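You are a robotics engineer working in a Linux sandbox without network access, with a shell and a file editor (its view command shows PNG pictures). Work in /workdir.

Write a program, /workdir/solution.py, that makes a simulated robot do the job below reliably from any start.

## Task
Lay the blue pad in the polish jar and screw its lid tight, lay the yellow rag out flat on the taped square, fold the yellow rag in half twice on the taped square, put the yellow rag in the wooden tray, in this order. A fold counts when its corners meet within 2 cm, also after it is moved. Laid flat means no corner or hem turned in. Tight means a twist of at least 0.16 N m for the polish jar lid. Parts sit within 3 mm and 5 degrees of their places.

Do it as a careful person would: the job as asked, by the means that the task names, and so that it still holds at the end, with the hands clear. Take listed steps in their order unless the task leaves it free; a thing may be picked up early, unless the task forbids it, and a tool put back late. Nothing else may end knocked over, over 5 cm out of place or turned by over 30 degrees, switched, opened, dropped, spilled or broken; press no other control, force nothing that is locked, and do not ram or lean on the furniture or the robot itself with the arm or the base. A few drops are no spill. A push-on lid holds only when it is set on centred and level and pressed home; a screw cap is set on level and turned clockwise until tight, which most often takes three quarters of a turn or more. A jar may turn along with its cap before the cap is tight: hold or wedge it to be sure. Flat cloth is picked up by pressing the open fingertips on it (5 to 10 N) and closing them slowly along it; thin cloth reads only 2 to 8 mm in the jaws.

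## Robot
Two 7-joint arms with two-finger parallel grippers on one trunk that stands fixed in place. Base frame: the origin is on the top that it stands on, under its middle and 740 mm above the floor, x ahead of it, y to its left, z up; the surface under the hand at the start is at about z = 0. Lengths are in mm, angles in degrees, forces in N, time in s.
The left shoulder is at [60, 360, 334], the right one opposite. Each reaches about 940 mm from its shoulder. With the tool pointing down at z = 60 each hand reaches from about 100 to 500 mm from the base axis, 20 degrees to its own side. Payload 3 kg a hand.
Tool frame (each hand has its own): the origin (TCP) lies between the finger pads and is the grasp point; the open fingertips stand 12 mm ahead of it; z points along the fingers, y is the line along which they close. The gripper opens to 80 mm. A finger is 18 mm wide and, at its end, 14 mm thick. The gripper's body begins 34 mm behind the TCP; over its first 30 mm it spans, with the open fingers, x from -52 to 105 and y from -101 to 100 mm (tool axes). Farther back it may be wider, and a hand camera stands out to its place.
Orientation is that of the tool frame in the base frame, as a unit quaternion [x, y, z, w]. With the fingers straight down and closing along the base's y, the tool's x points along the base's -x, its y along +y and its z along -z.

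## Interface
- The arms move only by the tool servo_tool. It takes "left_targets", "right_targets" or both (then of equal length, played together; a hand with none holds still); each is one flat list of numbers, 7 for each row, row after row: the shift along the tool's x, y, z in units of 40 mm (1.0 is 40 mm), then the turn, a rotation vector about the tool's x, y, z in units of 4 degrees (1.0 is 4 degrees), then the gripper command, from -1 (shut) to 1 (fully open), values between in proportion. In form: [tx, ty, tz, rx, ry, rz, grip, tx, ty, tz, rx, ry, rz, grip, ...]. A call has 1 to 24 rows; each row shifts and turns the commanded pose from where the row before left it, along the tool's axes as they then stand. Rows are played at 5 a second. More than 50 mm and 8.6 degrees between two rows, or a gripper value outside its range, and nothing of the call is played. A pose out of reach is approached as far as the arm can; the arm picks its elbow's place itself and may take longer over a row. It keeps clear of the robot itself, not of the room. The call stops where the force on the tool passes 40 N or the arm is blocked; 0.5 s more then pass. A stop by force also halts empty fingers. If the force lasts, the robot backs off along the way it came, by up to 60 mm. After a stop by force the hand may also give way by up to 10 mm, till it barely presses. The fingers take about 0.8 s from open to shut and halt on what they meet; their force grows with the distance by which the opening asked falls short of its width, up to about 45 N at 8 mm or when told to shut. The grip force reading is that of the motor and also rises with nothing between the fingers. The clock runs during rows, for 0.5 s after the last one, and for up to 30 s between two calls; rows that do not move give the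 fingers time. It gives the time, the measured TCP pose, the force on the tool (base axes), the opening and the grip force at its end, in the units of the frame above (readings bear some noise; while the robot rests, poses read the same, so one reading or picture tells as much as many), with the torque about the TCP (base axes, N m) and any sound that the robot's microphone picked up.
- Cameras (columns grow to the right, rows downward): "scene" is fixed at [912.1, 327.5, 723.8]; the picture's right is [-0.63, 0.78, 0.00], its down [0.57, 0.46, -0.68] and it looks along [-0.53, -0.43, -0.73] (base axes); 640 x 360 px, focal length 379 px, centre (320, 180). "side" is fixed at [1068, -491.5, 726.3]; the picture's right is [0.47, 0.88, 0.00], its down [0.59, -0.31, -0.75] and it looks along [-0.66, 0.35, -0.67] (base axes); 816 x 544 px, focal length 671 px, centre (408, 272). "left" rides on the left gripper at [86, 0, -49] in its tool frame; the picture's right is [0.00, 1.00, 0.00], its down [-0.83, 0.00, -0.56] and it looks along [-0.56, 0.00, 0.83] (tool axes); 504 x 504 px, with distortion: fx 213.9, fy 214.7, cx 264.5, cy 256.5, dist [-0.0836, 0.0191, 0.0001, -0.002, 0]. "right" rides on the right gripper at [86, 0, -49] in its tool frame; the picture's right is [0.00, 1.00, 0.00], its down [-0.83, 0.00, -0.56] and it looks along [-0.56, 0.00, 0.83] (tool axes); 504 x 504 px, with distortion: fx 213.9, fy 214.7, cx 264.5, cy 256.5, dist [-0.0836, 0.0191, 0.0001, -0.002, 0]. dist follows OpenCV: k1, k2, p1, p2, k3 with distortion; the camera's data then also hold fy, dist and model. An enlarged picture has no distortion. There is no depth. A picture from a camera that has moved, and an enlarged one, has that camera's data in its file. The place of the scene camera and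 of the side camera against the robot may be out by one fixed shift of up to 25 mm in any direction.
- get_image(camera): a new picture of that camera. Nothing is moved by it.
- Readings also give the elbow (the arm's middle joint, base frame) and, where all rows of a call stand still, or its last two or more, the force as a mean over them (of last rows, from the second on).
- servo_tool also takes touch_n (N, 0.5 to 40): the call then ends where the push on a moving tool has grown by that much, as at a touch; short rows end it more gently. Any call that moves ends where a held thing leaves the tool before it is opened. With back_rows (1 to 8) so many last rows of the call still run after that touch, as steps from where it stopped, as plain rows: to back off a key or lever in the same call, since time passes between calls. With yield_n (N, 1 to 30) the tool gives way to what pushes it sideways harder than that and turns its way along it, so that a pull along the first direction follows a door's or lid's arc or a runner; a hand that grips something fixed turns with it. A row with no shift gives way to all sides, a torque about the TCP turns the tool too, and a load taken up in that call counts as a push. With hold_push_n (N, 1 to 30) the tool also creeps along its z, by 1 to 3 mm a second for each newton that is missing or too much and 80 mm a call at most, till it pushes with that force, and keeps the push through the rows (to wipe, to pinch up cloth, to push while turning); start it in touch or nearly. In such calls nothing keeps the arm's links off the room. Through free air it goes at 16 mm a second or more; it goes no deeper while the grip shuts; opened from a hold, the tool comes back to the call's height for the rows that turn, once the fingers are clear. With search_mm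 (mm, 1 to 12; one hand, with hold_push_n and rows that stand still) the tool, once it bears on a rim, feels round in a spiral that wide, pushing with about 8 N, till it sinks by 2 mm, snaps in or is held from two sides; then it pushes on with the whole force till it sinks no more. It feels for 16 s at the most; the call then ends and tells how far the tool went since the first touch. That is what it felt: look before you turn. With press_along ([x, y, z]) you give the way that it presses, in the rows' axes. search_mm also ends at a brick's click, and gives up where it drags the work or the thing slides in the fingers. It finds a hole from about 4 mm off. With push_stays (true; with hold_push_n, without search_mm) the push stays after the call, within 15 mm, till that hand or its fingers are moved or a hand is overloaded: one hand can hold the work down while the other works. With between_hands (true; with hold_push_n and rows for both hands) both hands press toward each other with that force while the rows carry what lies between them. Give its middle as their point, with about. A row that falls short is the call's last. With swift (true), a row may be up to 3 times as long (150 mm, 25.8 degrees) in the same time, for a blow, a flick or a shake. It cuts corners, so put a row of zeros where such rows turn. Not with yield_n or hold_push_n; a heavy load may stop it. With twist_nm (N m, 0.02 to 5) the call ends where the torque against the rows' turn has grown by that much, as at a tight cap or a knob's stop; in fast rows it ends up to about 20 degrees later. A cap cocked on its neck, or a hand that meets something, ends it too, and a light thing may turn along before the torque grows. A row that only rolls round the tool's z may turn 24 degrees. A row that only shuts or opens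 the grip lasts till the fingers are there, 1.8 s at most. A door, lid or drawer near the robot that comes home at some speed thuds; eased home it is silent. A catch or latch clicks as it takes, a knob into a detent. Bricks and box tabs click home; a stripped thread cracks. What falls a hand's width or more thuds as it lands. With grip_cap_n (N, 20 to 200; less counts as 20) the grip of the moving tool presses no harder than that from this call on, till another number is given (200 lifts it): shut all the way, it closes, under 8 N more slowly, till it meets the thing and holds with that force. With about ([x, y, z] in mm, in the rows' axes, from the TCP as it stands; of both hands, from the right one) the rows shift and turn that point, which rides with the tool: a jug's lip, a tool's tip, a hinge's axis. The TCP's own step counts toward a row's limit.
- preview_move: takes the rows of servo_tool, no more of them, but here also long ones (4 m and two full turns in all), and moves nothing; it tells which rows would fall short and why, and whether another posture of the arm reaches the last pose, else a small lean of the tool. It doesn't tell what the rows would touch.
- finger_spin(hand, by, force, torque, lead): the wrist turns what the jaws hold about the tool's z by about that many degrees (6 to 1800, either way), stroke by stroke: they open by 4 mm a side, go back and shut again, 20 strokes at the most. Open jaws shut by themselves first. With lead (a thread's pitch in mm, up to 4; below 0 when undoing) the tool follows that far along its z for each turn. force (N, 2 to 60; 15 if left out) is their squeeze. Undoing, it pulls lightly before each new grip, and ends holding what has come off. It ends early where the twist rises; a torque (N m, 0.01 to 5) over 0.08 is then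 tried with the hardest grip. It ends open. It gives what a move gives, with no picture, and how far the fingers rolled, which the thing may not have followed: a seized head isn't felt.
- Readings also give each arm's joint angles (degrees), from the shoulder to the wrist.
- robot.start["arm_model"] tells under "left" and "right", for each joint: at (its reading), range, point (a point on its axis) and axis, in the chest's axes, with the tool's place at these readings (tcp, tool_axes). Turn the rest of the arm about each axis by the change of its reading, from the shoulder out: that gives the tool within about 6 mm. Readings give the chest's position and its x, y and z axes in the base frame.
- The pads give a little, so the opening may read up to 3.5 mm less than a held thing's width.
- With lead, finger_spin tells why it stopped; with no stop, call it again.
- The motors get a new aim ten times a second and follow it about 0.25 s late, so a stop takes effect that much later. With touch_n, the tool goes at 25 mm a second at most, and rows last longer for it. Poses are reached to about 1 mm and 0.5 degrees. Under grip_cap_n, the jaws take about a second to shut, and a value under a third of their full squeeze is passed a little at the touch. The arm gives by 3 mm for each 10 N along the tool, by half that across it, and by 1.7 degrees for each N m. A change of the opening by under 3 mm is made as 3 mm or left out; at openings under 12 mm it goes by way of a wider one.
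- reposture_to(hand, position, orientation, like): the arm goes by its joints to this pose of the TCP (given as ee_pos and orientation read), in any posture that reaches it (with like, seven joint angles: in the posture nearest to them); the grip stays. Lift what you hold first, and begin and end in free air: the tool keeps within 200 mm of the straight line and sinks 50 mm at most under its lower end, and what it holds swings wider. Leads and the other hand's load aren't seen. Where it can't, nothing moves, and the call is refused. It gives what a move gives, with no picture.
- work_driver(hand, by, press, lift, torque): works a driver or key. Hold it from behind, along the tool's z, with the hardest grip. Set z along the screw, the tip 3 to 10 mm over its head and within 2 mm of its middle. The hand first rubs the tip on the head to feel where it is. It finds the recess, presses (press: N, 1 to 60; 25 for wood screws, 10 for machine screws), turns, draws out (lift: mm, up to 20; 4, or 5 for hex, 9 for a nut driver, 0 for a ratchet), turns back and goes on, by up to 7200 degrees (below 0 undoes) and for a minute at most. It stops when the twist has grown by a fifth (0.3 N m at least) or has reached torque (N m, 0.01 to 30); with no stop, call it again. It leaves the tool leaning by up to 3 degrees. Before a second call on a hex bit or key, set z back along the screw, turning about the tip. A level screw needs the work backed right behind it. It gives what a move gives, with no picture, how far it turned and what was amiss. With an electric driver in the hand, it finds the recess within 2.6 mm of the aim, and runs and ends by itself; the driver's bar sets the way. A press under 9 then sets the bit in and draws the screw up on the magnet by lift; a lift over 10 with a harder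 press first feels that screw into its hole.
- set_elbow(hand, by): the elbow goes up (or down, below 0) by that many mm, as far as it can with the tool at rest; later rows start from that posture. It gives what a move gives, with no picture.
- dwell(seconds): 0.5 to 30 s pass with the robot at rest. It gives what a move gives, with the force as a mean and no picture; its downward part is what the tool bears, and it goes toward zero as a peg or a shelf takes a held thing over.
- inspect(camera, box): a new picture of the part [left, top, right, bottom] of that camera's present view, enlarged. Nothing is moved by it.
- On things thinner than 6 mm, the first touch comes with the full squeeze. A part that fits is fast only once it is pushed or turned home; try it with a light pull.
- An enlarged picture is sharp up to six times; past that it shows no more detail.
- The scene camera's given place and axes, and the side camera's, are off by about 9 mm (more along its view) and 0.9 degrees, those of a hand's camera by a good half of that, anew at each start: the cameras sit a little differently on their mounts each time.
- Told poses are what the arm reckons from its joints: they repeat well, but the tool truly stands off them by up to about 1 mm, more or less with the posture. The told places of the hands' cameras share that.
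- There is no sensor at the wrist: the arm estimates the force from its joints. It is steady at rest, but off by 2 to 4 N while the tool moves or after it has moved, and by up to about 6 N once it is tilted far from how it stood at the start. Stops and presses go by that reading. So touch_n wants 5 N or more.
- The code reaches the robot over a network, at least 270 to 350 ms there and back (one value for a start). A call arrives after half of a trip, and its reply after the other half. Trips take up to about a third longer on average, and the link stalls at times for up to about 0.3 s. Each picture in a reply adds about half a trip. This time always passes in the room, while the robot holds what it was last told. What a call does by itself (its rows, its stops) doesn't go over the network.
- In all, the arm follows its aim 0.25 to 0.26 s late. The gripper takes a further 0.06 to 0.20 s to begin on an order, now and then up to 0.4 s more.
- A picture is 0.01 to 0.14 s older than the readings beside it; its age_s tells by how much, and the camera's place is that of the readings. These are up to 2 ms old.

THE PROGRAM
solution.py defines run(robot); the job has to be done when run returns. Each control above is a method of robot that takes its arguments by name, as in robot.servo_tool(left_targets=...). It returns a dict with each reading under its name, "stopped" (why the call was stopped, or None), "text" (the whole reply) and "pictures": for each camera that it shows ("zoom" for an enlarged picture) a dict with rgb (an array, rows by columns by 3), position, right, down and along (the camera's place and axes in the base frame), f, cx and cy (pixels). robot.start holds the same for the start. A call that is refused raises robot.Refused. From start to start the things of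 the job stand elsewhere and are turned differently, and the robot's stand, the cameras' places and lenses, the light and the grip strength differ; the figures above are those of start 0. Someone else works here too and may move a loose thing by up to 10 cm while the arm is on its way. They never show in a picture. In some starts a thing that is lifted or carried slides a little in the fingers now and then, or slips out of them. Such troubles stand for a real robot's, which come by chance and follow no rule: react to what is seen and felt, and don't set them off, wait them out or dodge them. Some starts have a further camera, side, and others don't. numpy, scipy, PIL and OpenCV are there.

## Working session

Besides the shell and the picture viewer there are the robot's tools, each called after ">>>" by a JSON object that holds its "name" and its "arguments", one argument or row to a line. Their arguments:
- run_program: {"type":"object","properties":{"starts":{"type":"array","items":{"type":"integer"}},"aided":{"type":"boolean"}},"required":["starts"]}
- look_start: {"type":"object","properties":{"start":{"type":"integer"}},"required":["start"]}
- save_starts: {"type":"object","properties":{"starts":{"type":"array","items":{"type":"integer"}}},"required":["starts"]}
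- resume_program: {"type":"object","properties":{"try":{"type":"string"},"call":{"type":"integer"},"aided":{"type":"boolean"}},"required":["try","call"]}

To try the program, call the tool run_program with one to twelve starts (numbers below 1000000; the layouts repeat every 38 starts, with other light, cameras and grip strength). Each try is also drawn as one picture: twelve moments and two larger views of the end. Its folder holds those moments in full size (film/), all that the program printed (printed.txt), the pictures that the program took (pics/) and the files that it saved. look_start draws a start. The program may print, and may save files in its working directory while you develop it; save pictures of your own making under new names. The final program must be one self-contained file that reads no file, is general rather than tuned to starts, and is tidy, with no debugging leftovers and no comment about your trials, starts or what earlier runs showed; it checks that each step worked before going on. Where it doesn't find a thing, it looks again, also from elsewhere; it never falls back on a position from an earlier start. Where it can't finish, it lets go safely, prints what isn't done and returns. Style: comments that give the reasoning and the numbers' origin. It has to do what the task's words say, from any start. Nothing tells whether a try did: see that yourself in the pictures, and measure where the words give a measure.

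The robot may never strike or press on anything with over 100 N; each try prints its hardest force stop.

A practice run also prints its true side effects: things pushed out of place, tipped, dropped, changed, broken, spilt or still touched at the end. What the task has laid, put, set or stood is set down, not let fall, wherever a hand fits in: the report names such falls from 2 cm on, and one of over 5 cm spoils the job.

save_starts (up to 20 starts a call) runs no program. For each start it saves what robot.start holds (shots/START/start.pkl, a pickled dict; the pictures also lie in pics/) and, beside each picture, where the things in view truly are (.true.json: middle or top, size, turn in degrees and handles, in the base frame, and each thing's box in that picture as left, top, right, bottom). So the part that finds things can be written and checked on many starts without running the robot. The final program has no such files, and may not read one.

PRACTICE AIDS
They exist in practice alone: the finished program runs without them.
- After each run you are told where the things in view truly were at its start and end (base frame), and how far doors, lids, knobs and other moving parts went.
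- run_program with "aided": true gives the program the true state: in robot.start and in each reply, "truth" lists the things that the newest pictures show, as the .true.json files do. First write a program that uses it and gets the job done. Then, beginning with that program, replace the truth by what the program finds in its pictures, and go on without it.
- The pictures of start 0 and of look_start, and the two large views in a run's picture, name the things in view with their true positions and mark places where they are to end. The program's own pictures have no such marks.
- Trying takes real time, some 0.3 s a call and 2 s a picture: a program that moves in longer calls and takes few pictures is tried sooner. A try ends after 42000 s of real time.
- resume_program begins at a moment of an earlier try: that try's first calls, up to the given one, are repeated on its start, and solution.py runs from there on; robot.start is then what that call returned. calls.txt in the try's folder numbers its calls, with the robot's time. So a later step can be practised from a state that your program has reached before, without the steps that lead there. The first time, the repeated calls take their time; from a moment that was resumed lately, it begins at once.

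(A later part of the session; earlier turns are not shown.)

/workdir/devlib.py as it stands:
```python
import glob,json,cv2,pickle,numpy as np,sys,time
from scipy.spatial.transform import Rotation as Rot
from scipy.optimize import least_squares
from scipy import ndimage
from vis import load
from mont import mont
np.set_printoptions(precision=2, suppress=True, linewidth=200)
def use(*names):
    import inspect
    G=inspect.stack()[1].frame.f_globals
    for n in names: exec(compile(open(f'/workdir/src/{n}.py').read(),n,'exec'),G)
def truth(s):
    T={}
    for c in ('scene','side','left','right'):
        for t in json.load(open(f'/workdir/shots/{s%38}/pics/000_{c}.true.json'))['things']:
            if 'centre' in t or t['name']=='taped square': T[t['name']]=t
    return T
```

```bash
cd /workdir; cat src/rag.py
```

```text
class Rag:
    """Flattening, folding and putting away, in the frame of the taped square."""

    HELD = 0.8  # empty jaws read 0, a thin tuft a little over 1 mm
    PINCH_Z = TIPS + 0.8  # the tips then press a single layer with the 5 to 10 N that it takes
    SIDE = {"left": 1, "right": -1}
    # Out of the other hand's way and out of the picture of the square.
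    PARKED = {"left": (np.array([-60.0, 430, 300]), down(-60), 80),
              "right": (np.array([0.0, -300, 300]), down(60), 80)}

    def __init__(self, rig, eyes, jar):
        self.rig, self.eyes, self.jar = rig, eyes, jar
        self.tray = None
        self.size = np.array(RAG_SIDES)  # along x and y, when it last lay flat
        self.folds = 0  # folds begun since then
        self.area, self.stalls = 0, 0  # its area before the last spreading; spreadings that gained nothing
        self.sense = -0.5  # which way it turned the rag: 1 when it took the left side, -1 the right one
        self.handled = []  # where the jaws last let go of the rag, or failed to get it

    def do(self):
        """Looks at the rag and does what it needs next. So each step is checked by the look that
        follows it, and a rag that was badly folded, moved or dropped is spread anew."""
        for hand in HANDS:
            self.rig.unwind(hand)
        self.locate_tray()
        steps = []
        for _ in range(45):
            outline = self.look()
            if self.rig.now["time"] > VAR["tmax"]: return  #dev
            step = self.next_step(outline)
            if steps[-3:] == [step] * 3:  # this step can't cope with the way the rag lies
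                step = self.open_up
            steps.append(step)
            print("  STEP", step.__name__, "stalls", self.stalls, "ext %d" % np.abs(outline.corners).max())  #dev
            if step(outline):
                return
        raise Unfinished("the rag would not lie as it should")

    def next_step(self, outline):
        """A flat rag matches its size but for the waves in its hem, and lies within the tape's outer
        edge (204 mm). The halves of a fold may differ by a good third of the 20 mm that are allowed,
        since the second fold adds to it; four layers take 3 mm more round their crease."""
        size = np.array(min(RAG_SIDES, RAG_SIDES[::-1], key=outline.misfit))
        leeway = min(self.stalls, 5)
        gaps = self.corner_gaps(outline) if outline.misfit(size) < 11 + leeway else None  #dev
        if (outline.misfit(size) < 7 + leeway and np.abs(outline.corners).max() < 204 + 2 * leeway
                and max(gaps) < VAR["gap"] + leeway / 2):
            self.size = size
            return self.fold_first
        if self.folds and outline.misfit(self.size / [1, 2]) < 7.5:
            [self.is_plain(corner - 50 * unit(corner - outline.centre), 4) for corner in outline.corners[2:]]  #dev
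            return self.fold_second
        if self.folds == 2 and outline.misfit(self.size / 2 + 3) < 10 and self.is_plain(outline.centre, 8):
            return self.put_away
        return self.open_up

    def corner_gaps(self, outline):
        """How far the cloth falls short of each corner as seen from beside the square. From above,
        a corner that stands up leans outward and seems to be in its place; a fold would tuck it in."""
        self.rig.travel(**{hand: (np.array([0.0, 320 * side, 300]), down(-90 * side), 80)
                           for hand, side in self.SIDE.items()})
        gaps = []
        for hand, corners in zip(HANDS, outline.corners.reshape(2, 2, 2)):
            view = self.eyes.view(hand)
            points = Outline(view, outline.grid).points
            gaps += [np.linalg.norm(points - corner, axis=1).min() for corner in corners]
            side_seen(self, view, outline, hand, gaps)  #dev
        return gaps

    def is_plain(self, xy, z):
        """Whether the top layer lies flat. A flap that is turned back leaves the outline as it is,
        but its edges read about 0.09, and shadows under 0.015."""
        view = self.eyes.close_view("right", at(xy, z), 125)
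        sharpest = sharpest_line(view, Grid(xy, 125, 0.5), z)
        C, t = TC(self, False); save("close", view, C=order(self, C), t=t, centre=xy); print("  line %.3f" % sharpest)  #dev
        return sharpest < 0.03

    def look(self):
        """The outline from above the square, or else from above the tray. The hand leans, so that
        its camera looks straight down and the fingers stay out of the picture."""
        for y in (0, -300):
            self.rig.travel(right=(np.array([0.0, y + 100, 340]), down(90, 30), 80), left=self.PARKED["left"])
            self.rig.keep_posture(y)
            view = self.eyes.view("right")
            outline = Outline(view, Grid((0, y), 330), 2 + 2 * self.folds)
            seen(self, outline, view)  #dev
            if outline.area > 10e3 and outline.points[:, 1].min() > y - 320:
                return outline
        raise Unfinished("the rag can't be found")

    def locate_tray(self):
        """Looks for the tray to the right of the square, and returns the picture that shows it."""
        for place in ((30, -300), (-40, -380), (60, -150)):
            self.rig.travel(right=(at(place, 340), down(90, 30), 80))
            view = self.eyes.view("right")
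            self.tray = find_tray(view, (30, -350))
            if self.tray:
                return view
        raise Unfinished("the tray can't be found")

    def holds(self, *hands):
        return all(self.rig.width(hand) > self.HELD for hand in hands)

    def hover(self, grips, z):
        """Brings the hands over their grips, one after the other so that the arms don't cross."""
        for hand in ("right", "left"):
            if hand in grips:
                xy, yaw, opening = grips[hand]
                if not self.rig.travel(**{hand: (at(xy, z), down(yaw), opening)}):
                    return False
        return True

    def pinch(self, grips, z, creep=(0, 0)):
        """Sets the open fingers down and closes them slowly. `grips` maps hands to (place,
        yaw, opening). The hands move by `creep` while they close."""
        rig = self.rig
        widest = max(opening for _, _, opening in grips.values())

        def leg(height, limit=80, **options):
            return dict({hand: (at(xy + np.multiply(creep, 1 - min(limit / opening, 1)), z + height), down(yaw),
                                min(limit, opening)) for hand, (xy, yaw, opening) in grips.items()}, **options)

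        rig.follow([leg(48)])
        for attempt in range(3):
            # A row that also moves lasts 0.2 s, so a slight bob sets the closing speed: 40 mm a second.
            closing = [leg(0.15 * (-1) ** i, limit) for i, limit in enumerate([*np.arange(widest - 8, 11, -8), 0])]
            if rig.follow([leg(13, step=20, rest=3 * (attempt > 0)), leg(6, step=4), leg(0, step=1, rest=1), *closing]):
                break
            z += 0.8  # stopped by force: the cloth lies thicker here
        rig.follow([dict({hand: (rig.aim[hand][0] + 8 * UP, None, 0) for hand in grips}, step=2.5)])
        print("   pinch z%.1f" % z, *["w%.1f" % rig.width(h) for h in grips])  #dev

    def pick(self, grips, z=PINCH_Z, deeper=0):
        """Pinches; a hand that comes up empty tries again, pressing harder and `deeper` mm farther in."""
        if not self.hover(grips, 110):
            return False
        for attempt in range(3):
            self.pinch(grips, z - 0.7 * attempt)
            grips = {hand: (xy + deeper * heading(yaw), yaw, opening)
                     for hand, (xy, yaw, opening) in grips.items() if not self.holds(hand)}
            if not grips:
                return True
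        return False

    def let_go(self, *hands):
        """Opens the jaws low over the top, and lifts the hands away."""
        rig = self.rig
        low = {hand: at(rig.aim[hand][0], min(rig.aim[hand][0][2], 60)) for hand in hands}
        self.handled = [place[:2] for place in low.values()]
        rig.follow([dict({hand: (low[hand],) for hand in hands}, step=25),
                    dict({hand: (None, None, 60) for hand in hands}, rest=2),
                    {hand: (low[hand] + 90 * UP,) for hand in hands}])

    def can_pinch(self, hand, xy, yaw, opening):
        """Within reach, on the bench (it ends 230 mm ahead), with the gripper's body clear of the
        jar, and the fingers, which flare out by 30 mm, clear of the tray's rim."""
        fingers = self.tray.inset(xy + np.outer([-1, 1], heading(yaw + 90)) * (opening / 2 + 30))
        return (self.rig.reaches(hand, xy) and abs(yaw - YAW_MIDDLE[hand]) < 160 and xy[0] < 218
                and length(xy - self.jar[:2]) > 140
                and (fingers.min() > 20 or max(*fingers, self.tray.inset(xy)) < -12))

    def can_spread(self, grips):
        """The grippers, 200 mm wide, work side by side, or the left one before or behind the right one."""
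        apart = grips["left"][0] - grips["right"][0]
        return (length(apart) > 190 and apart[1] > (-50 if abs(apart[0]) > 250 else 140)
                and all(self.can_pinch(hand, *grip) and self.tray.inset(grip[0]) < 0 for hand, grip in grips.items()))

    def doubt(self, tip):
        """Against a tip's being a clean corner: a blunt angle, or having just been in the jaws."""
        return max(tip.angle - 100, 0) + 14 * any(length(tip.place - place) < 70 for place in self.handled)

    def best_grips(self, outline):
        """Grips for both hands on the two tips that most likely are neighbouring corners: sharp
        ones, a side's length apart, with a straight edge between them. Costs count in degrees of
        bluntness."""
        best = (np.inf, None)
        for left, right in itertools.permutations(outline.tips(), 2):
            grips = {hand: (tip.place + 12 * tip.inward, wrap(bearing(tip.inward), YAW_MIDDLE[hand]), 58)
                     for hand, tip in zip(HANDS, (left, right))}
            apart, bent = left.place - right.place, np.abs(outline.edge(left.place, right.place)[1]).max()
            over = (outline.centre - left.place) @ across(apart) > 0
            cost = (self.doubt(left) + self.doubt(right) + 1.5 * min(bent, 20)
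                    + 0.3 * max(min(RAG_SIDES) - length(apart), 0) + 80 * (length(apart) > max(RAG_SIDES) + 15))
            # Turning an open rag over rolls the held hem up. Turning it on the same way round
            # lets each hem hang in its turn, which uncurls it.
            cost += 60 * over - 5 * self.sense * unit(apart)[0] if outline.area > 95e3 else 8 * over
            if cost < best[0] and self.can_spread(grips):
                best = (cost, grips)
        print("  cost %.0f" % min(best[0], 999))  #dev
        return best[1]

    def open_up(self, outline):
        """One step toward a flat rag, which covers 124000 mm2. Grips on its tips would hold the
        layers of a fold together, and so they do wherever spreading keeps gaining nothing."""
        self.stalls += outline.area < self.area + 5e3
        folded = self.folds > 0 and outline.area < 75e3
        stuck = folded or self.stalls > (2 if outline.area < 95e3 else 4 if outline.area < 112e3 else 8)
        grips = None if stuck else self.best_grips(outline)
        self.folds, self.area = 0, outline.area
        if grips:
            self.spread(grips)
        else:
            self.area, self.stalls = 0, 0
            self.shake_out(outline, folded)

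    def spread(self, grips):
        """Lifts the rag by two corners, draws it taut, hangs it over the bench's far edge so that
        its hem can't turn under, and draws it in from there."""
        rig = self.rig
        print("  grips", *[lst([*g[0], g[1]]) for g in grips.values()])  #dev
        if not self.pick(grips, deeper=9):
            return self.let_go(*HANDS)
        middle, apart = (grips["left"][0] + grips["right"][0]) / 2, grips["left"][0] - grips["right"][0]
        self.sense = unit(apart)[0]
        half = min(length(apart) / 2 - 12, 188)  # slack, or the lift pulls a corner out of the jaws
        yaws = {"left": -45, "right": 45}  # along the diagonals of the corners

        def leg(x, z, lean=0, pitch=0, slack=0, **options):
            return dict({hand: (np.array([x, side * (half - slack), z]),
                                turn((0, 1, 0), -lean) @ down(yaws[hand], pitch))
                         for hand, side in self.SIDE.items()}, **options)

        # The hands swing round each other at an even distance until they stand side by side.
        midway = {hand: (at((middle + [120, 0]) / 2 + side * half * heading(wrap(bearing(apart), 90) / 2 + 45), 220),
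                         down((grips[hand][1] + yaws[hand]) / 2)) for hand, side in self.SIDE.items()}
        lifted = rig.follow([dict({hand: (rig.aim[hand][0] + 50 * UP,) for hand in HANDS}, step=25),
                             dict(midway, step=35), leg(120, 370, step=35, rest=1)])
        if lifted and self.holds(*HANDS):
            half = 198
            rig.follow([leg(120, 370, step=VAR["st"])], touch_n=VAR["tn"])
        note = "%d F%d w%.1f %.1f" % (length(rig.pos("left") - rig.pos("right")), (rig.force("right") - rig.force("left"))[1] / 2, rig.width("left"), rig.width("right"))  #dev
        if not (lifted and self.holds(*HANDS)):
            print("  taut", note, "LOST")  #dev
            return self.trail("right" if self.holds("right") else "left")
        # Taut, the grips on a short side are up to 340 mm apart and those on a long one up to 390;
        # from grips that are farther apart the rag hangs doubled.
        taut = length(rig.pos("left") - rig.pos("right"))
        hanging = RAG_SIDES[0] if taut < 340 else RAG_SIDES[1] if taut < 390 else 280
        half = min(taut / 2 - 3, 188)
        # The hands lean outward to reach past the edge. They end tipped back, high enough for the
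        # corners to unroll from the jaws, and with slack, as a taut hem would snap back and flip them.
        end, low = 30 - hanging / 2, hanging - 76
        rig.follow([leg(120, 370), leg(270, 370, 25, step=30, rest=2), leg(270, low, 25, step=25, rest=1),
                    leg(160, low - 10, step=25), leg(end + 22, 78, 0, 28, 6, step=30), leg(end, 58, 0, 28, 6, step=10)])
        print("  taut", note, "> %.1f %.1f" % (rig.width("left"), rig.width("right")))  #dev
        self.let_go(*HANDS)

    def shake_out(self, outline, folded):
        """Lifts the rag by its top layer near one tip, or by its middle, so that it falls open."""
        # The loose corners of a fold lie to the near right; the other tips are creases.
        tips = sorted(outline.tips(), key=lambda tip: tip.place.sum() if folded else self.doubt(tip))
        places = [(tip.place + inset * tip.inward, tip.inward) for inset in (36, 70) for tip in tips]
        for xy, inward in places + [(outline.centre, (1, 0))]:
            for hand in HANDS[::-1]:
                yaw = wrap(2 * bearing(inward), 2 * YAW_MIDDLE[hand]) / 2  # the jaws work either way round
                if self.can_pinch(hand, xy, yaw, 44):
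                    print("  shake", hand, lst(xy))  #dev
                    if hand == "left":
                        self.rig.travel(right=self.PARKED["right"])
                    if self.pick({hand: (xy, yaw, 44)}, TIPS + 1 + (TRAY_FLOOR + 2) * (self.tray.inset(xy) > 0)):
                        return self.trail(hand)
                    return self.let_go(hand)

    def trail(self, hand):
        """Draws the rag, which hangs from one hand, in over the bench's far edge. Its lowest
        point, which is a corner, then lies free at the far end."""
        rig, side = self.rig, self.SIDE[hand]
        other = HANDS[hand == "left"]
        rig.move(**{other: (None, None, 80)})
        rig.travel(**{other: self.PARKED[other]})
        axes = down(-45 * side)
        rig.follow([{hand: (at(rig.aim[hand][0], max(rig.aim[hand][0][2], 250)),), "step": 30},
                    {hand: (np.array([120.0, 100 * side, 400]), axes), "step": 30},
                    {hand: (np.array([275.0, 130 * side, 370]), turn((0, 1, 0), -25) @ axes), "step": 30, "rest": 3},
                    {hand: (np.array([120.0, 30 + 80 * side, 290]), axes), "step": 30},
                    {hand: (np.array([-250.0, 90, 50]), down(-15, 20)), "step": 30}])
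        print("  trail w%.1f" % rig.width(hand))  #dev
        self.let_go(hand)
        self.handled = []

    def fold_first(self, outline):
        """Lifts the rag by the middles of its near and far sides. Its halves then hang together,
        corner on corner, and are laid down as one. The upper half needs 4 mm less than the lower
        one, whose hem drags, so the grips lie 2 mm to its side."""
        rig = self.rig
        self.folds, self.area, self.stalls = 1, 0, 0
        grips = {hand: (xy - [0, VAR["sh"]], bearing(inward), 52)
                 for hand, (xy, inward) in zip(HANDS, (outline.middle(1, 14), outline.middle(3, 14)))}
        if not self.pick(grips):
            return self.let_go(*HANDS)
        print("  w1", grips["left"][2])  #dev
        half, hang = length(grips["left"][0] - grips["right"][0]) / 2, self.size[1] / 2 + 2

        def leg(y, z, **options):
            return dict(left=(np.array([-half, y, z]), down(0)), right=(np.array([half, y, z]), down(180)), **options)

        rig.follow([dict({hand: (at(xy, hang + 32),) for hand, (xy, _, _) in grips.items()}, step=25),
                    leg(0, hang + 32, step=25), leg(-92, hang + 20, step=30, rest=3)])
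        # A swing to the right makes both hems land pointing that way, so that neither turns under;
        # the hands then sink to the left, and the hems stay near y = -108.
        end = hang - 108
        rig.follow([leg(-180, hang + 12, step=48), leg(-145, hang - 21, step=49), leg(-100, hang - 40, step=49),
                    leg(end - 25, 30, step=25), leg(end, 22, step=12)])
        rig.follow([dict({hand: (None, None, 36) for hand in HANDS}, rest=1), leg(end, 70, step=18), leg(end, 130)])

    def fold_second(self, outline):
        """The same across the first fold, by the middles of its crease and of its hems. A pinch on
        the hems would get only the upper layer. So the left hand pinches the crease and pulls, which
        raises a ridge of both layers right across, and the right hand closes on that ridge."""
        rig = self.rig
        self.folds = 2
        crease, _ = outline.middle(0, 9)
        hem, way = outline.middle(2, 21)
        yaw = bearing(way)
        if not (rig.travel(right=(at(hem - way * 60, 130), down(yaw), 44),
                           left=(at(crease + way * 60, 130), down(yaw + 180), 56))
                and rig.move(right=(at(hem, 85),), left=(at(crease, 110),))
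                and self.pick({"left": (crease, yaw + 180, 56)})):
            return self.let_go(*HANDS)

        def pull(by, z, opening=None, **options):
            return dict(left=(at(crease + way * by, 44),), right=(at(hem + way * (by + 2), z), None, opening),
                        **options)

        # The right fingers straddle the ridge and ride along with the cloth while it grows.
        rig.follow([pull(0, 85, step=8), pull(8, 85, step=8, rest=3), pull(8, 25, step=15),
                    pull(34, 25, step=6, rest=3)])
        if self.holds("left"):
            rig.follow([pull(36, 25, 32), pull(38, 25, 20), pull(40, 25, 0), dict(rest=3)])
        print("  G w%.1f %.1f" % (rig.width("left"), rig.width("right")))  #dev
        if not self.holds(*HANDS):
            return self.let_go(*HANDS)
        crease, hem = crease + way * 40, hem + way * 40
        half, hang = length(crease - hem) / 2, self.size[0] / 2 - 21  # the tufts take up 21 mm of each half

        def leg(x, z, roll=0, **options):
            # The right hand's grip lies 12 mm farther down the ridge than the left one's.
            lean, deeper = turn((0, 1, 0), roll), np.array([12, 0, 0] if roll else [0, 0, 12])
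            return dict(left=(np.array([x, 30 + half, z]), lean @ down(-90)),
                        right=(np.array([x, 30 - half, z]) - deeper, lean @ down(90)), **options)

        rig.follow([dict(left=(at(crease, 55),), right=(at(hem, 43),), step=10, rest=1),
                    dict(left=(at(crease, hang + 35),), right=(at(hem, hang + 23),), step=25),
                    leg(-47, hang + 50, step=25, rest=3)])
        # The hands lean at the end, since four layers let go upright would stay standing.
        rig.follow([leg(-135, hang + 28, step=48), leg(-100, hang - 5, step=49), leg(-55, hang - 26, step=49),
                    leg(hang - 103, 40.5, 30, step=25), leg(hang - 75, 32.5, 30, step=12)])
        rig.follow([dict({hand: (None, None, 30) for hand in HANDS}, rest=1), leg(hang - 40, 62.5, 30, step=15),
                    leg(hang - 40, 130, 30)])

    def put_away(self, outline):
        """Takes the folded rag by the middle of its last crease and draws it into the tray, crease
        first, so that the loose corners trail. True if it lies there inside the rim, still folded."""
        rig = self.rig
        self.locate_tray()
        tray, yaw = self.tray.middle, self.tray.yaw
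        way = heading(yaw - 90)
        # One finger stands still on the rag, 30 mm in; the other comes from outside and scoops up
        # all four layers, which read over 4 mm in the jaws.
        edge, inward = outline.middle(3)
        grip = (edge + inward * 7, bearing(inward) - 90, 46)
        if not self.hover({"right": grip}, 90):
            return False
        self.pinch({"right": grip}, TIPS + 2.3, inward * 21)
        start = rig.aim["right"][0][:2]
        rig.move(right=(at(start, 30),), step=6)
        print("  scoop w%.1f" % rig.width("right"))  #dev
        if rig.width("right") < 3.3:
            return self.let_go("right")

        def leg(by, z, opening=None, **options):
            return dict(right=(at(tray + way * by, z), down(yaw), opening), **options)

        # A curve over the bench lines the rag up with the tray; the hand turns as the rag trails it.
        curve = np.array([start, start + heading(-60) * 100, tray - way * 280, tray - way * 150])
        tail, legs = start + inward * 130, []
        for s in np.linspace(0, 1, 17)[1:]:
            xy = np.array([(1 - s) ** 3, 3 * s * (1 - s) ** 2, 3 * s * s * (1 - s), s ** 3]) @ curve
            tail = xy - unit(xy - tail) * 130
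            legs.append(dict(right=(at(xy, 30 + 50 * max(0, 2 * s - 1)), down(bearing(xy - tail) + 90))))
        rig.follow(legs)
        # The hand stays high while the corners slip off the rim, or the upper ones would flip over.
        # It ends with the crease 10 mm short of the far wall.
        rig.follow([leg(-72, 102, step=18), leg(self.size[0] / 2 - 164, 107, step=24), leg(77, 44, step=24),
                    leg(89, 32, step=8)])
        rig.follow([leg(86, 32, 22, rest=1), leg(95, 72, step=12)])
        view = self.locate_tray()
        outline = Outline(view, Grid(self.tray.middle, 260), TRAY_FLOOR + 6)
        seen(self, outline, view, way)  #dev
        print("  TRAY inset %d misfit %.1f" % (self.tray.inset(outline.points).min(), outline.misfit(self.size[::-1] / 2 + 3)))  #dev
        return (self.tray.inset(outline.points).min() > 0 and outline.misfit(self.size[::-1] / 2 + 3) < 11
                and self.is_plain(outline.centre, TRAY_FLOOR + 6))
```

```bash
cd /workdir; cat src/ragsee.py src/main.py src/dev.py src/dev2.py src/dev3.py src/dev4.py src/m33.py src/m34.py; cat sp.py
```

```text
def yellowness(colours):
    """The rag reads 0.13; the top, the tape, the wood and the green board read about 0."""
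    red, green, blue = np.moveaxis(colours, -1, 0)
    return np.minimum(2 * green - red - blue, (red - blue) / 2) / (red + green + blue + 15)


def woodiness(colours):
    """1 for the tray's brown, 0 for the grey top, the tape and the rag."""
    return np.clip((-blueness(colours) - 0.08) / 0.08, 0, 1) * (yellowness(colours) < 0.06)


Tip = namedtuple("Tip", "place inward angle")


class Outline:
    """The rag's outline in a picture from above, on a grid of 1 mm."""

    def __init__(self, view, grid, z=2.0):
        yellow = cv2.GaussianBlur(yellowness(view.plan(grid, z)), (0, 0), 1.0)
        # The edge lies at about half the rag's value; the core keeps stray specks out.
        core = ndimage.binary_opening(yellow > 0.075, iterations=2)
        mask = (yellow > 0.055) & ndimage.binary_dilation(core, iterations=12)
        contours, _ = cv2.findContours(mask.astype(np.uint8), cv2.RETR_EXTERNAL, cv2.CHAIN_APPROX_NONE)
        contour = max(contours, key=cv2.contourArea, default=np.zeros((1, 1, 2), np.int32))
        self.mask = cv2.drawContours(np.zeros(grid.shape, np.uint8), [contour], 0, 1, -1)
        self.grid, self.points = grid, grid.place(contour[:, 0, ::-1])
        self.area = float(self.mask.sum())
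        self.centre = grid.place(np.argwhere(self.mask).mean(axis=0))
        self.yaw = wrap(4 * cv2.minAreaRect(self.points.astype(np.float32))[2]) / 4
        # Counter-clockwise: far left, near left, near right, far right. Sides 0 to 3 (left, near,
        # right, far) each run from the corner of that number.
        diagonals = heading(self.yaw + np.array([45, 135, 225, 315]))
        self.corners = self.points[(self.points @ diagonals.T).argmax(axis=0)]
        # Where lines fitted to the sides meet, a curled or blurred corner would lie if it were flat.
        lines = [self.line(side) for side in range(4)]
        meets = np.array([np.cross(lines[side - 1], lines[side]) for side in range(4)])
        if np.abs(meets[:, 2]).min() > 0.9:
            self.corners = meets[:, :2] / meets[:, 2:]
        self.sides = np.linalg.norm(np.roll(self.corners, -1, axis=0) - self.corners, axis=1)

    def edge(self, a, b, share=0.8):
        """The outline's points by the middle part of the line from a to b, and how far inside it they lie."""
        along, offsets = unit(b - a), self.points - (a + b) / 2
        depths = offsets @ across(along)
        near = (np.abs(offsets @ along) < share * length(b - a) / 2) & (np.abs(depths) < 70)
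        return (self.points[near], depths[near]) if near.sum() > 1 else (np.array([a, b]), np.zeros(2))

    def line(self, side):
        points, _ = self.edge(self.corners[side], self.corners[(side + 1) % 4])
        way, point = cv2.fitLine(points.astype(np.float32), cv2.DIST_L1, 0, 0.01, 0.01).reshape(2, 2)
        return np.r_[across(way), -across(way) @ point]

    def strays(self):
        """How far the outline strays from its four straight sides."""
        corners = self.corners.astype(np.float32)
        return max(abs(cv2.pointPolygonTest(corners, point, True)) for point in self.points[::2].tolist())

    def misfit(self, size):
        """By how many mm it differs from a rectangle of this size (along x and y)."""
        return max(np.abs(self.sides - np.tile(size, 2)).max(), self.strays())

    def middle(self, side, inset=0.0):
        """The middle of a side, moved in by `inset`, and the way inward."""
        a, b = self.corners[side], self.corners[(side + 1) % 4]
        inward = across(unit(b - a))
        return (a + b) / 2 + (np.median(self.edge(a, b, 0.15)[1]) + inset) * inward, inward

    def tips(self):
        """Where the outline comes to a point: (place, way inward, angle). The angle is the
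        share of a disc around the point that the rag covers."""
        radius = 30
        offsets = np.indices((2 * radius + 1,) * 2) - radius
        disc = (np.hypot(*offsets) <= radius).astype(np.float32)
        rows, columns = np.round(self.grid.cell(self.points)).astype(int).T
        cover, x, y = (cv2.filter2D(self.mask.astype(np.float32), -1, kernel)[rows, columns]
                       for kernel in (disc, *(disc * offsets).astype(np.float32)))
        angles = 360 * cover / disc.sum()
        found = []
        for i in np.argsort(angles):
            if angles[i] < 150 and all(length(self.points[i] - tip.place) > 40 for tip in found):
                found.append(Tip(self.points[i], unit([x[i], y[i]]), float(angles[i])))
        return found


def sharpest_line(view, grid, z):
    """The contrast of the strongest fine line (under 1 mm wide, some 15 mm long) on the rag, leaving
    out 14 mm along its outline, where the layers' edges lie."""
    plan = view.plan(grid, z)
    rag = ndimage.binary_fill_holes(cv2.GaussianBlur(yellowness(plan), (0, 0), 2) > 0.06)
    inside = ndimage.binary_erosion(rag, np.ones((3, 3)), int(14 / grid.step))
    bright = np.log(plan.sum(-1) + 15)
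    offsets = np.moveaxis(np.indices((61, 61)) - 30, 0, -1) * grid.step
    sharpest = 0.0
    for angle in range(0, 180, 10):
        along, beside = np.moveaxis(offsets @ heading([angle, angle + 90]).T, -1, 0)
        narrow, wide = (np.exp(-(along / 6) ** 2 / 2 - (beside / width) ** 2 / 2) for width in (0.3, 0.6))
        lines = cv2.filter2D(bright, -1, (narrow / narrow.sum() - wide / wide.sum()).astype(np.float32))
        sharpest = max(sharpest, float(np.abs(lines * inside).max()))
    return sharpest


def find_tray(view, around):
    """The tray's rim as a Box, or None: the square with wood just inside its edge and none
    just outside. The fit is 1 when that holds all round; blur leaves about 0.8 of it."""
    grid = Grid(around, 360, 2)
    wood = woodiness(view.plan(grid, TRAY_RIM)).astype(np.float32)
    offsets = np.moveaxis(np.indices((141, 141)) - 70, 0, -1) * grid.step
    best = (0.55, None)
    for yaw in np.arange(-45, 45, 1.5):
        out = np.abs(offsets @ heading([yaw, yaw + 90]).T).max(axis=-1) - TRAY_SIDE / 2
        inside, outside = (out > -10) & (out < 0), (out > 0) & (out < 10)
        fit = cv2.filter2D(wood, -1, (inside / inside.sum() - outside / outside.sum()).astype(np.float32))
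        if fit.max() > best[0]:
            best = (fit.max(), Box(grid.place(np.unravel_index(fit.argmax(), fit.shape)), TRAY_SIDE / 2, yaw))
    return best[1]


def run(robot):
    rig = Rig(robot)
    undone = ["the pad in the jar and its lid tight", "the rag laid flat, folded twice and put in the tray"]
    try:
        eyes = Eyes(rig)
        rig.travel(right=Rag.PARKED["right"])
        polish = Polish(rig, eyes)
        polish.do()
        print("JAR DONE t%d" % rig.now["time"])  #dev
        undone.pop(0)
        Rag(rig, eyes, polish.places[JAR][0]).do()
        print("RAG DONE t%d" % rig.now["time"])  #dev
    except Exception as why:  # whatever went wrong, the hands must still let go and clear the work
        print(__import__("traceback").format_exc())  #dev
        print("Not done: %s. Reason: %s" % ("; ".join(undone), why))
    rig.clear()
import builtins, os
def start_no(): return int(os.getcwd().split('start')[-1].split('_')[0])
_log=open('log.txt','a')
def print(*a):
    builtins.print(*a,file=_log,flush=True)
def rag(r):
    t=[t for t in r.get('truth',[]) if t['name']=='yellow rag']
    return t[0] if t else None
def ragp(r):
    t=rag(r)
    return f"RAG {[[int(x) for x in c] for c in t['own_corners']]} open {t['lies_open']} top {t['top_z']}" if t else 'RAG none'

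_play=Rig.play
def _logged(self,paths,**o):
    ok=_play(self,paths,**o)
    why=self.now['stopped'] or 'reach '+' '.join(l for l in self.now['text'].split('\n') if 'out of reach' in l)
    if not ok and 'as much as was asked' not in why: print('    cut',int(self.now['time']),why[:150],*[lst(self.now[h+'_joint angles']) for h in paths])
    return ok
Rig.play=_logged
import pickle
np.set_printoptions(precision=0, suppress=True, linewidth=200)
VAR={}
def lst(a): return str(np.round(a).astype(int).tolist()).replace(' ','')
def TC(job,fresh=True,cam='right'):
    r=job.rig.robot.get_image(camera=cam) if fresh else job.eyes.reply
    t=rag(r)
    if not t and fresh: t=rag(job.rig.robot.get_image(camera='scene'))
    return (np.array([job.rig.frame.point(c) for c in t['own_corners']]),t) if t else (None,None)
def order(job,C):
    # corners in the order far right, far left, near left, near right of the last flat state
    if C is None: return C
    d=[length(C[i]-C[i-1]) for i in range(4)]
    if min(d)>280: job.order=[int((C[:,:2]@v).argmax()) for v in ((1,-1),(1,1),(-1,1),(-1,-1))]
    return C[getattr(job,'order',[0,1,2,3])]
def offs(C,u):
    v=across(u); D=(C[:,:2]-C[1,:2])@np.array([u,v]).T
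    return 'u'+lst(D[:,0])+' v'+lst(D[:,1])+' max %d'%max(length(a-b) for a in C for b in C)
def describe(C,t,u=np.array([1.,0])):
    d=lambda i,j:length(C[i]-C[j]); big=max(d(i,j) for i in range(4) for j in range(4))
    if big<110: return 'Q '+offs(C,u)+' z'+lst(C[:,2])+' top %d'%t['top_z']
    if max(d(0,1),d(2,3))<80: return 'H far'+lst((C[0]-C[1])[:2])+' near'+lst((C[3]-C[2])[:2])+' top %d'%t['top_z']
    if t['lies_open']>.85: return 'F '+lst([d(1,2),d(2,3),d(3,0),d(0,1)])+' z'+lst(C[:,2])+' mid'+lst(C.mean(0)[:2])+' top %d %.2f'%(t['top_z'],t['lies_open'])
    return 'C '+lst(C[:,:2])+' top %d %.2f'%(t['top_z'],t['lies_open'])
def save(tag,view,**k):
    n=len([f for f in os.listdir('.') if f.startswith('look')])
    pickle.dump(dict(view=dict(view.__dict__,rgb=view.rgb.clip(0,255).round().astype('u1')),**k),open('look%02d_%s.pkl'%(n,tag),'wb'))
def seen(job,o,view,u=np.array([1.,0])):
    C,t=TC(job,False); C=order(job,C); job.look_y=-1 if o.centre[1]<-220 else 0
    if view: save('look',view,C=C,t=t)
    print('SEEN t%d'%job.rig.now['time'],lst(o.sides),'s%d'%o.strays(),'A%.1f'%(o.area/1e3),'|',describe(C,t,u) if t else '')
def gather(job,tag,v):
    K,t=TC(job); u=-across(v)
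    if not t: return tag
    K=K[getattr(job,'order',[0,1,2,3])]
    return '%s f%d n%d sk%d'%(tag,(K[1]-K[0])[:2]@u,(K[3]-K[2])[:2]@u,(K[2]+K[3]-K[0]-K[1])[:2]@v/2)
def closeup(job,o,tag):
    job.rig.travel(right=(at(o.centre+[0,55],230),down(90,30),80))
    v=job.eyes.close_view('right',at(o.centre,8),125); C,t=TC(job,False); save(tag,v,C=order(job,C),t=t,centre=o.centre)
def forced(job):
    f=job.tries<=VAR.get('again',0)
    return f
def quick(job,yaw):
    C,t=TC(job); C=order(job,C)
    return describe(C,t,heading(yaw)) if t else ''
def ruin(job):
    # after the tray, or when told, the good fold is undone to practise the recovery
    return job.look_y<0
def run(robot):
    try: main(robot)
    except Exception:
        import traceback; print(traceback.format_exc())
import pickle
NAMES={'jar':'polish jar','pad':'blue polish pad','lid':'polish jar lid'}
def true_things(job,r):
    return {k:(job.rig.frame.point(t['centre']),t['yaw'],t['tilt']) for k,n in NAMES.items() for t in r.get('truth',[]) if t['name']==n and 'centre' in t}
def f1(a): return str(np.round(np.asarray(a,float),1).tolist()).replace(' ','')
def keep(job,tag,views,thing=None,top=None):
    T=true_things(job,job.eyes.reply); n=len([f for f in os.listdir('.') if f.startswith('keep')])
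    D=[dict(v.__dict__,rgb=v.rgb.clip(0,255).round().astype('u1')) for v in views]
    pickle.dump(dict(views=D,T=T,top=top,pose=thing.pose if thing else None),open('keep%02d_%s.pkl'%(n,tag),'wb'))
    if thing:
        c=thing.top-thing.axis*thing.kind.height/2; t=T.get(tag)
        print('SAW t%d'%job.rig.now['time'],tag,f1(thing.top),'t%.0f fit %.2f'%(thing.tilt,thing.fit),*(('err',f1(c-t[0]),'t%d'%t[2]) if t else ()))
def state(job,tag,look=True):
    g=job.rig; r=g.now; s=''
    if look:
        T=true_things(job,g.robot.get_image(camera='left'))
        if 'jar' in T:
            j=T['jar']; s='jar%s y%d t%d'%(lst(j[0]),j[1],j[2])+''.join(' %s%s y%d t%d'%(k,lst(T[k][0]-j[0]),wrap(T[k][1]-j[1]),T[k][2]) for k in ('pad','lid') if k in T and length(T[k][0]-j[0])<60)
    print('  %s t%d'%(tag,r['time']),f1(g.pos('left')),'F'+lst(g.force('left')),'M%.2f w%.1f g%d'%(r['left_moment'][2],g.width('left'),r['left_finger_force']),s)
VAR.update(tmax=1500,st=3.3,tn=7,sh=2,gap=11)
def state(job,tag,look=True,_s=state): _s(job,tag,False)
def seen(job,o,view,u=np.array([1.,0])):
    C,t=TC(job,False); C=order(job,C)
    save('look',view,C=C,t=t,centre=o.grid.place(np.array(o.grid.shape)/2))
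    print('SEEN t%d'%job.rig.now['time'],lst(o.sides),'s%d'%o.strays(),'A%.1f'%(o.area/1e3),'|',describe(C,t,u) if t else '')
def keep(job,tag,views,thing=None,top=None):
    if thing:
        t=true_things(job,job.eyes.reply).get(tag); c=thing.top-thing.axis*thing.kind.height/2
        print('SAW t%d'%job.rig.now['time'],tag,f1(thing.top),'t%.0f fit %.2f'%(thing.tilt,thing.fit),*(('err',f1(c-t[0]),'t%d'%t[2]) if t else ()))
def side_seen(job,view,o,hand,gaps):
    C,t=TC(job,False); save('side'+hand,view,C=C,t=t,centre=(0,0),corners=o.corners)
    if hand=='right': print('  gaps',lst(gaps),'z',lst([C[np.linalg.norm(C[:,:2]-c,axis=1).argmin(),2] for c in o.corners]) if t else '')
_run=run
def mock_run(robot):
    g=Rig(robot); e=Eyes(g)
    r=Rag(g,e,at((0,300),63)); r.tray=Box((30,-350),120,5); globals()['find_tray']=lambda *a:Box((30,-350),120,5)
    o=r.look(); r.open_up(o); r.shake_out(o,True); r.fold_first(o); r.fold_second(o); w=g.width; g.width=lambda h:5; r.put_away(o); r.is_plain(o.centre,4); VAR['tmax']=500
    r.do(); g.clear(); print('END')
def run(robot):
    if 'mock' in os.getcwd(): return mock_run(robot)
    setup(); print('VAR',*['%s=%s'%x for x in VAR.items()])
    _run(robot)
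def setup(): pass
def run(robot):
    g=Rig(robot)
    def show(tag):
        T={t['name']:t for t in robot.get_image(camera='left')['truth']}; l=T.get('polish jar lid'); j=T.get('polish jar')
        print(tag,f1(g.pos('left')),'yaw%d'%g.yaw('left'),'F'+lst(g.force('left')),'M%.2f'%g.now['left_moment'][2],*(('lid',l['centre'],l['yaw'],'jar',j['yaw'],j['tilt'],'rel',wrap(l['yaw']-j['yaw'])) if l and j else ()))
    try:
        show('start'); p=g.pos('left'); top=63+3
        g.move(left=(at(p,top+20),),step=15); g.opening['left']=24; g.roll('left',g.yaw('left')-55); show('up')
        g.move(left=(at(p,top+12),down(55)),step=3); show('near')
        for push in (10,20,27,27):
            g.play({'left':[(*g.aim['left'],24)]*3},hold_push_n=push); g.sync(['left']); show(' pressed')
            g.roll('left',70,10,hold_push_n=push); g.sync(['left']); show('push %d'%push)
        g.move(left=(g.pos('left')+60*UP,),step=10); show('end')
    except Exception: print(__import__('traceback').format_exc())
# one token for each step
import sys,re,json,numpy as np
def steps(run,s):
    L=[l.strip() for l in open(f'runs/{run}_start{s}/log.txt')]; out=[]; cur=None
    for l in L:
        if l.startswith('SEEN'):
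            m=re.match(r'SEEN t(\d+) (\S+) s(\d+) A(\d+)\S* \| ?(.*)',l); st=dict(t=int(m[1]),sides=json.loads(m[2]),s=int(m[3]),A=int(m[4]),truth=m[5])
            if cur: cur['after']=st; out.append(cur)
            cur=dict(before=st,lines=[])
        elif cur: cur['lines'].append(l)
    return out
def state(st):
    t=st['truth']
    if t.startswith('F'): return 'F%s/s%d/z%d'%(t.split()[-1].lstrip('0'),st['s'],max(json.loads(re.search(r'z(\S+)',t)[1])))
    if t.startswith('H'): return 'H%d/s%d'%(max(np.hypot(*json.loads(x)) for x in re.findall(r'\[\S+\]',t)),st['s'])
    if t.startswith('Q'): return 'Q%s/s%d'%(re.search(r'max (\d+)',t)[1],st['s'])
    return 'C%d'%st['A']
def action(c):
    T=' | '.join(c['lines']); g=re.search(r'grips (\S+) (\S+)',T); a=''
    if g:
        l,r=map(np.array,map(json.loads,g.groups()))
        a='flap' if c['before']['truth'].startswith('H') and 'cost' not in T else 'x' if c['before']['A']<95 else 'far' if min(l[0],r[0])>60 else 'near' if max(l[0],r[0])<-60 else 'L' if min(l[1],r[1])>60 else 'R' if max(l[1],r[1])<-60 else 'x'
        t=re.search(r'taut (\d+)',T); a+=t[1] if t else '-'
        y=re.search(r'lay (\d+) (\d+)',T)
        if y: a+='(%s,%s)'%y.groups()
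    elif 'shake' in T: a='shake'
    elif '| G ' in T: a='fold2'
    elif 'w1' in T: a='fold1:'+re.search(r'w1 (\d+)',T)[1]
    else: a='?'
    if 'LOST' in T: a+='LOST'
    if 'w0.0' in T: a+='*'*len(re.findall(r'pinch[^|]*w0.0',T))
    if 'limit at' in T: a+='!F'
    if 'other arm' in T: a+='!arm'
    elif 'out of reach' in T: a+='!reach'
    return a
if __name__=='__main__':
    import glob
    for run in sys.argv[1:]:
        for s in sorted(int(f.split('start')[1]) for f in glob.glob(f'runs/{run}_start*')):
            print(s,*['%s>%s'%(action(c),state(c['after'])) for c in steps(run,s)])
```

```bash
cd /workdir; grep -h -E "\| Q|\| H" runs/042_start*/log.txt | cut -c1-150; sed -n 176,188p runs/042_start111/calls.txt | cut -c1-160
```

```text
SEEN t414 [335,189,335,189] s2 A64.0 | H far[-2,-3] near[-1,1] top 11
SEEN t455 [173,188,169,190] s2 A32.8 | Q u[11,0,-4,-1] v[-4,0,-1,-1] max 15 z[1,3,4,6] top 18
SEEN t486 [191,176,189,172] s3 A33.3 | Q u[4,0,-3,1] v[-2,0,0,0] max 8 z[7,8,10,14] top 22
SEEN t339 [335,188,335,187] s4 A63.5 | H far[0,-3] near[-2,-1] top 13
SEEN t391 [171,187,168,189] s2 A32.3 | Q u[8,0,-4,-3] v[-2,0,-1,0] max 14 z[1,1,3,11] top 17
SEEN t424 [188,174,189,174] s3 A33.3 | Q u[6,0,-2,1] v[-2,0,-2,-1] max 11 z[7,7,9,17] top 22
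SEEN t421 [333,188,337,186] s5 A63.3 | H far[-6,-6] near[-2,-3] top 16
SEEN t462 [172,188,171,188] s3 A32.6 | Q u[12,0,-5,-1] v[-4,0,2,-1] max 21 z[3,2,1,20] top 20
SEEN t492 [188,174,190,174] s2 A33.2 | Q u[4,0,-3,1] v[-3,0,1,0] max 17 z[9,9,10,26] top 26
SEEN t353 [373,169,370,167] s5 A63.0 | H far[6,-7] near[5,-4] top 13
SEEN t396 [192,172,191,162] s6 A32.1 | Q u[8,0,-8,-2] v[-10,0,-10,-10] max 16 z[1,1,6,7] top 28
SEEN t427 [172,196,168,194] s9 A33.1 | Q u[2,0,-4,-2] v[-6,0,-8,-3] max 9 z[7,9,12,13] top 32
SEEN t262 [370,168,372,168] s5 A62.9 | H far[8,-7] near[3,-3] top 12
SEEN t311 [193,167,191,171] s2 A32.8 | Q u[8,0,-7,-4] v[-10,0,-8,-10] max 15 z[1,2,2,7] top 20
SEEN t341 [170,194,169,194] s3 A33.1 | Q u[5,0,-6,-4] v[-9,0,-5,-4] max 11 z[7,8,9,13] top 24
SEEN t301 [334,187,331,184] s11 A61.8 | H far[-1,13] near[3,-5] top 19
SEEN t509 [336,187,334,187] s2 A63.3 | H far[1,-3] near[1,-3] top 10
SEEN t549 [171,187,172,187] s3 A32.5 | Q u[10,0,-4,0] v[-6,0,-2,-5] max 15 z[1,1,6,10] top 16
SEEN t580 [188,176,190,172] s2 A33.2 | Q u[7,0,-1,-1] v[-5,0,-1,0] max 13 z[7,7,12,17] top 22
SEEN t368 [371,169,373,168] s5 A63.2 | H far[7,-7] near[5,-4] top 14
SEEN t423 [192,169,191,170] s4 A32.8 | Q u[8,0,-4,0] v[-11,0,-11,-12] max 13 z[1,3,7,7] top 21
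SEEN t453 [168,189,169,195] s2 A32.7 | Q u[6,0,-5,-3] v[-8,0,-7,-4] max 12 z[7,9,13,14] top 25
SEEN t403 [369,167,369,166] s3 A62.4 | H far[-2,-2] near[0,-3] top 12
SEEN t453 [192,168,189,168] s3 A32.5 | Q u[13,0,-3,-1] v[-6,0,-3,-4] max 17 z[1,1,7,8] top 19
SEEN t485 [169,194,171,195] s2 A33.4 | Q u[9,0,-2,-1] v[-4,0,-2,0] max 13 z[7,7,12,15] top 24
SEEN t399 [335,188,335,190] s6 A63.6 | H far[-3,-6] near[-3,-3] top 15
SEEN t438 [170,190,170,188] s3 A32.5 | Q u[14,0,-7,-5] v[-6,0,3,0] max 23 z[3,1,10,10] top 19
SEEN t470 [188,174,190,173] s2 A33.2 | Q u[6,0,-1,0] v[-4,0,1,-2] max 13 z[9,9,19,19] top 22
176 413.2 s servo_tool
177 414.8 s servo_tool
178 419.4 s servo_tool
179 421.7 s servo_tool
180 425.5 s servo_tool
181 430.5 s servo_tool
182 433.3 s servo_tool
183 435.9 s servo_tool
184 438.5 s reposture_to
185 438.8 s get_image
186 439.4 s inspect
187 443.1 s servo_tool
188 443.5 s get_image
```

```bash
cd /workdir; python sp.py 042; cat t_close.py | head -30; cat lk.py
```

```text
100
101 x296>F.95/s7/z14 R366>F.99/s5/z4 L327>F1.00/s6/z2 L367>F1.00/s3/z3 fold1:52*>H3/s2 fold2>Q15/s2 ?>Q8/s3
102 x295>F.95/s40/z6 L361>F1.00/s3/z5 fold1:52**>H3/s4 fold2*>Q14/s2 ?>Q11/s3
103 x297>F.97/s6/z15 R365*>F1.00/s6/z1 L323>F1.00/s7/z3 L380>F1.00/s6/z17 fold1:52*>H8/s5 fold2>Q21/s3 ?>Q17/s2
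104 x308>F.96/s5/z32 R368>F1.00/s5/z2 L323!F>F.99/s6/z1 fold1:52>H9/s5 fold2>Q16/s6 ?>Q9/s9
105 x296>F.99/s4/z1 fold1:52>H10/s5 fold2>Q15/s2 ?>Q11/s3
106 x300>F.92/s38/z5 R369>F1.00/s4/z2 fold1:52>H13/s11 shake>C46 x350>F.92/s19/z8 R314>F1.00/s6/z6 R369>F1.00/s6/z6 fold1:52>H3/s2 fold2>Q15/s3 ?>Q13/s2
107 x294>F.96/s8/z16 R361>F1.00/s5/z1 L310>F.99/s6/z1 fold1:52>H9/s5 fold2>Q13/s4 ?>Q12/s2
108 x294>F.97/s40/z2 L361>F1.00/s4/z6 L322>F1.00/s4/z3 fold1:52>H3/s3 fold2>Q17/s3 ?>Q13/s2
109
110 x309>F.96/s6/z15 R346*>F1.00/s6/z1 L316>F1.00/s9/z1 L379>F1.00/s7/z2 fold1:52>C36 shake>C59 x346>C60 x278>C55 x339!F>C46 shake!arm>C20 x172LOST**!F!reach>C20 x-***!reach>C20 x-***!reach>C19 shake!arm>C20 x378!arm>C32 x395>C62 x347>F.96/s16/z22 L298>F.98/s6/z15 L378>F.98/s8/z16 L330>F.99/s5/z20 L377>F.99/s7/z20 R309*>F.89/s25/z20 shake>C32 x378>C89 x315>C94 x341>F.89/s6/z11 L321>F.86/s6/z16 L305>F.90/s3/z13 L329>F.99/s9/z8 L375>F.99/s9/z11
111 x298>F.94/s13/z16 R356>F.99/s7/z3 R331>F.98/s5/z4 R362>F1.00/s4/z5 fold1:52>H6/s6 fold2>Q23/s3 ?>Q13/s2
import sys,glob,pickle,numpy as np,cv2
from lk import *
F=[];L=[]
for f in sorted(set(glob.glob('runs/03[6-9]*/look*_[a-km-z]*.pkl')+glob.glob('runs/040*/look*_[a-km-z]*.pkl'))):
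    D=pickle.load(open(f,'rb'))
    if D.get('C') is None: continue
    C=D['C']; m=max(np.linalg.norm(a-b) for a in C for b in C)
    F.append(plan(f,125,.75,(0,0),True,12)); L.append('%s %s %d'%(f[5:8],f.split('start')[1].split('/')[0],m))
print(len(F)); mont(F[:20],5,'/tmp/a.png',1.0,L[:20])
import sys,glob,pickle,cv2,numpy as np
from devlib import *
use('head','const','geo','view','tape','ragsee')
def getview(D):
    v=View.__new__(View); v.__dict__.update(D['view']); v.rgb=v.rgb.astype(np.float32); return v
def plan(f,half=270,step=1.0,centre=(0,0),mark=True,z=2):
    D=pickle.load(open(f,'rb')); v=getview(D); c=D.get('centre',centre); g=Grid(c,half,step)
    im=v.plan(g,z).clip(0,255).astype('u1')[...,::-1].copy()
    if mark and D['C'] is not None:
        for p in D['C']:
            q=v.on_plane(v.flat_pixels(v.project(p)),z)[0]
            r,cc=g.cell(q); cv2.circle(im,(int(cc),int(r)),3,(0,0,255),-1)
    return im[::-1,::-1].copy()
if __name__=='__main__':
    run=sys.argv[1]; F=[];L=[]
    for a in sys.argv[4:]:
        s,idx=a.split(':'); fs=sorted(glob.glob(f'runs/{run}_start{s}/look*.pkl'))
        for i in (range(len(fs)) if idx=='' else map(int,idx.split(','))):
            F.append(plan(fs[i],*( (270,1.) if 'look.pkl' in fs[i] else (135,.5,(0,0),True,10)))); L.append(f'{s}:{i}')
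    mont(F,int(sys.argv[2]),'/tmp/a.png',float(sys.argv[3]),L)
```

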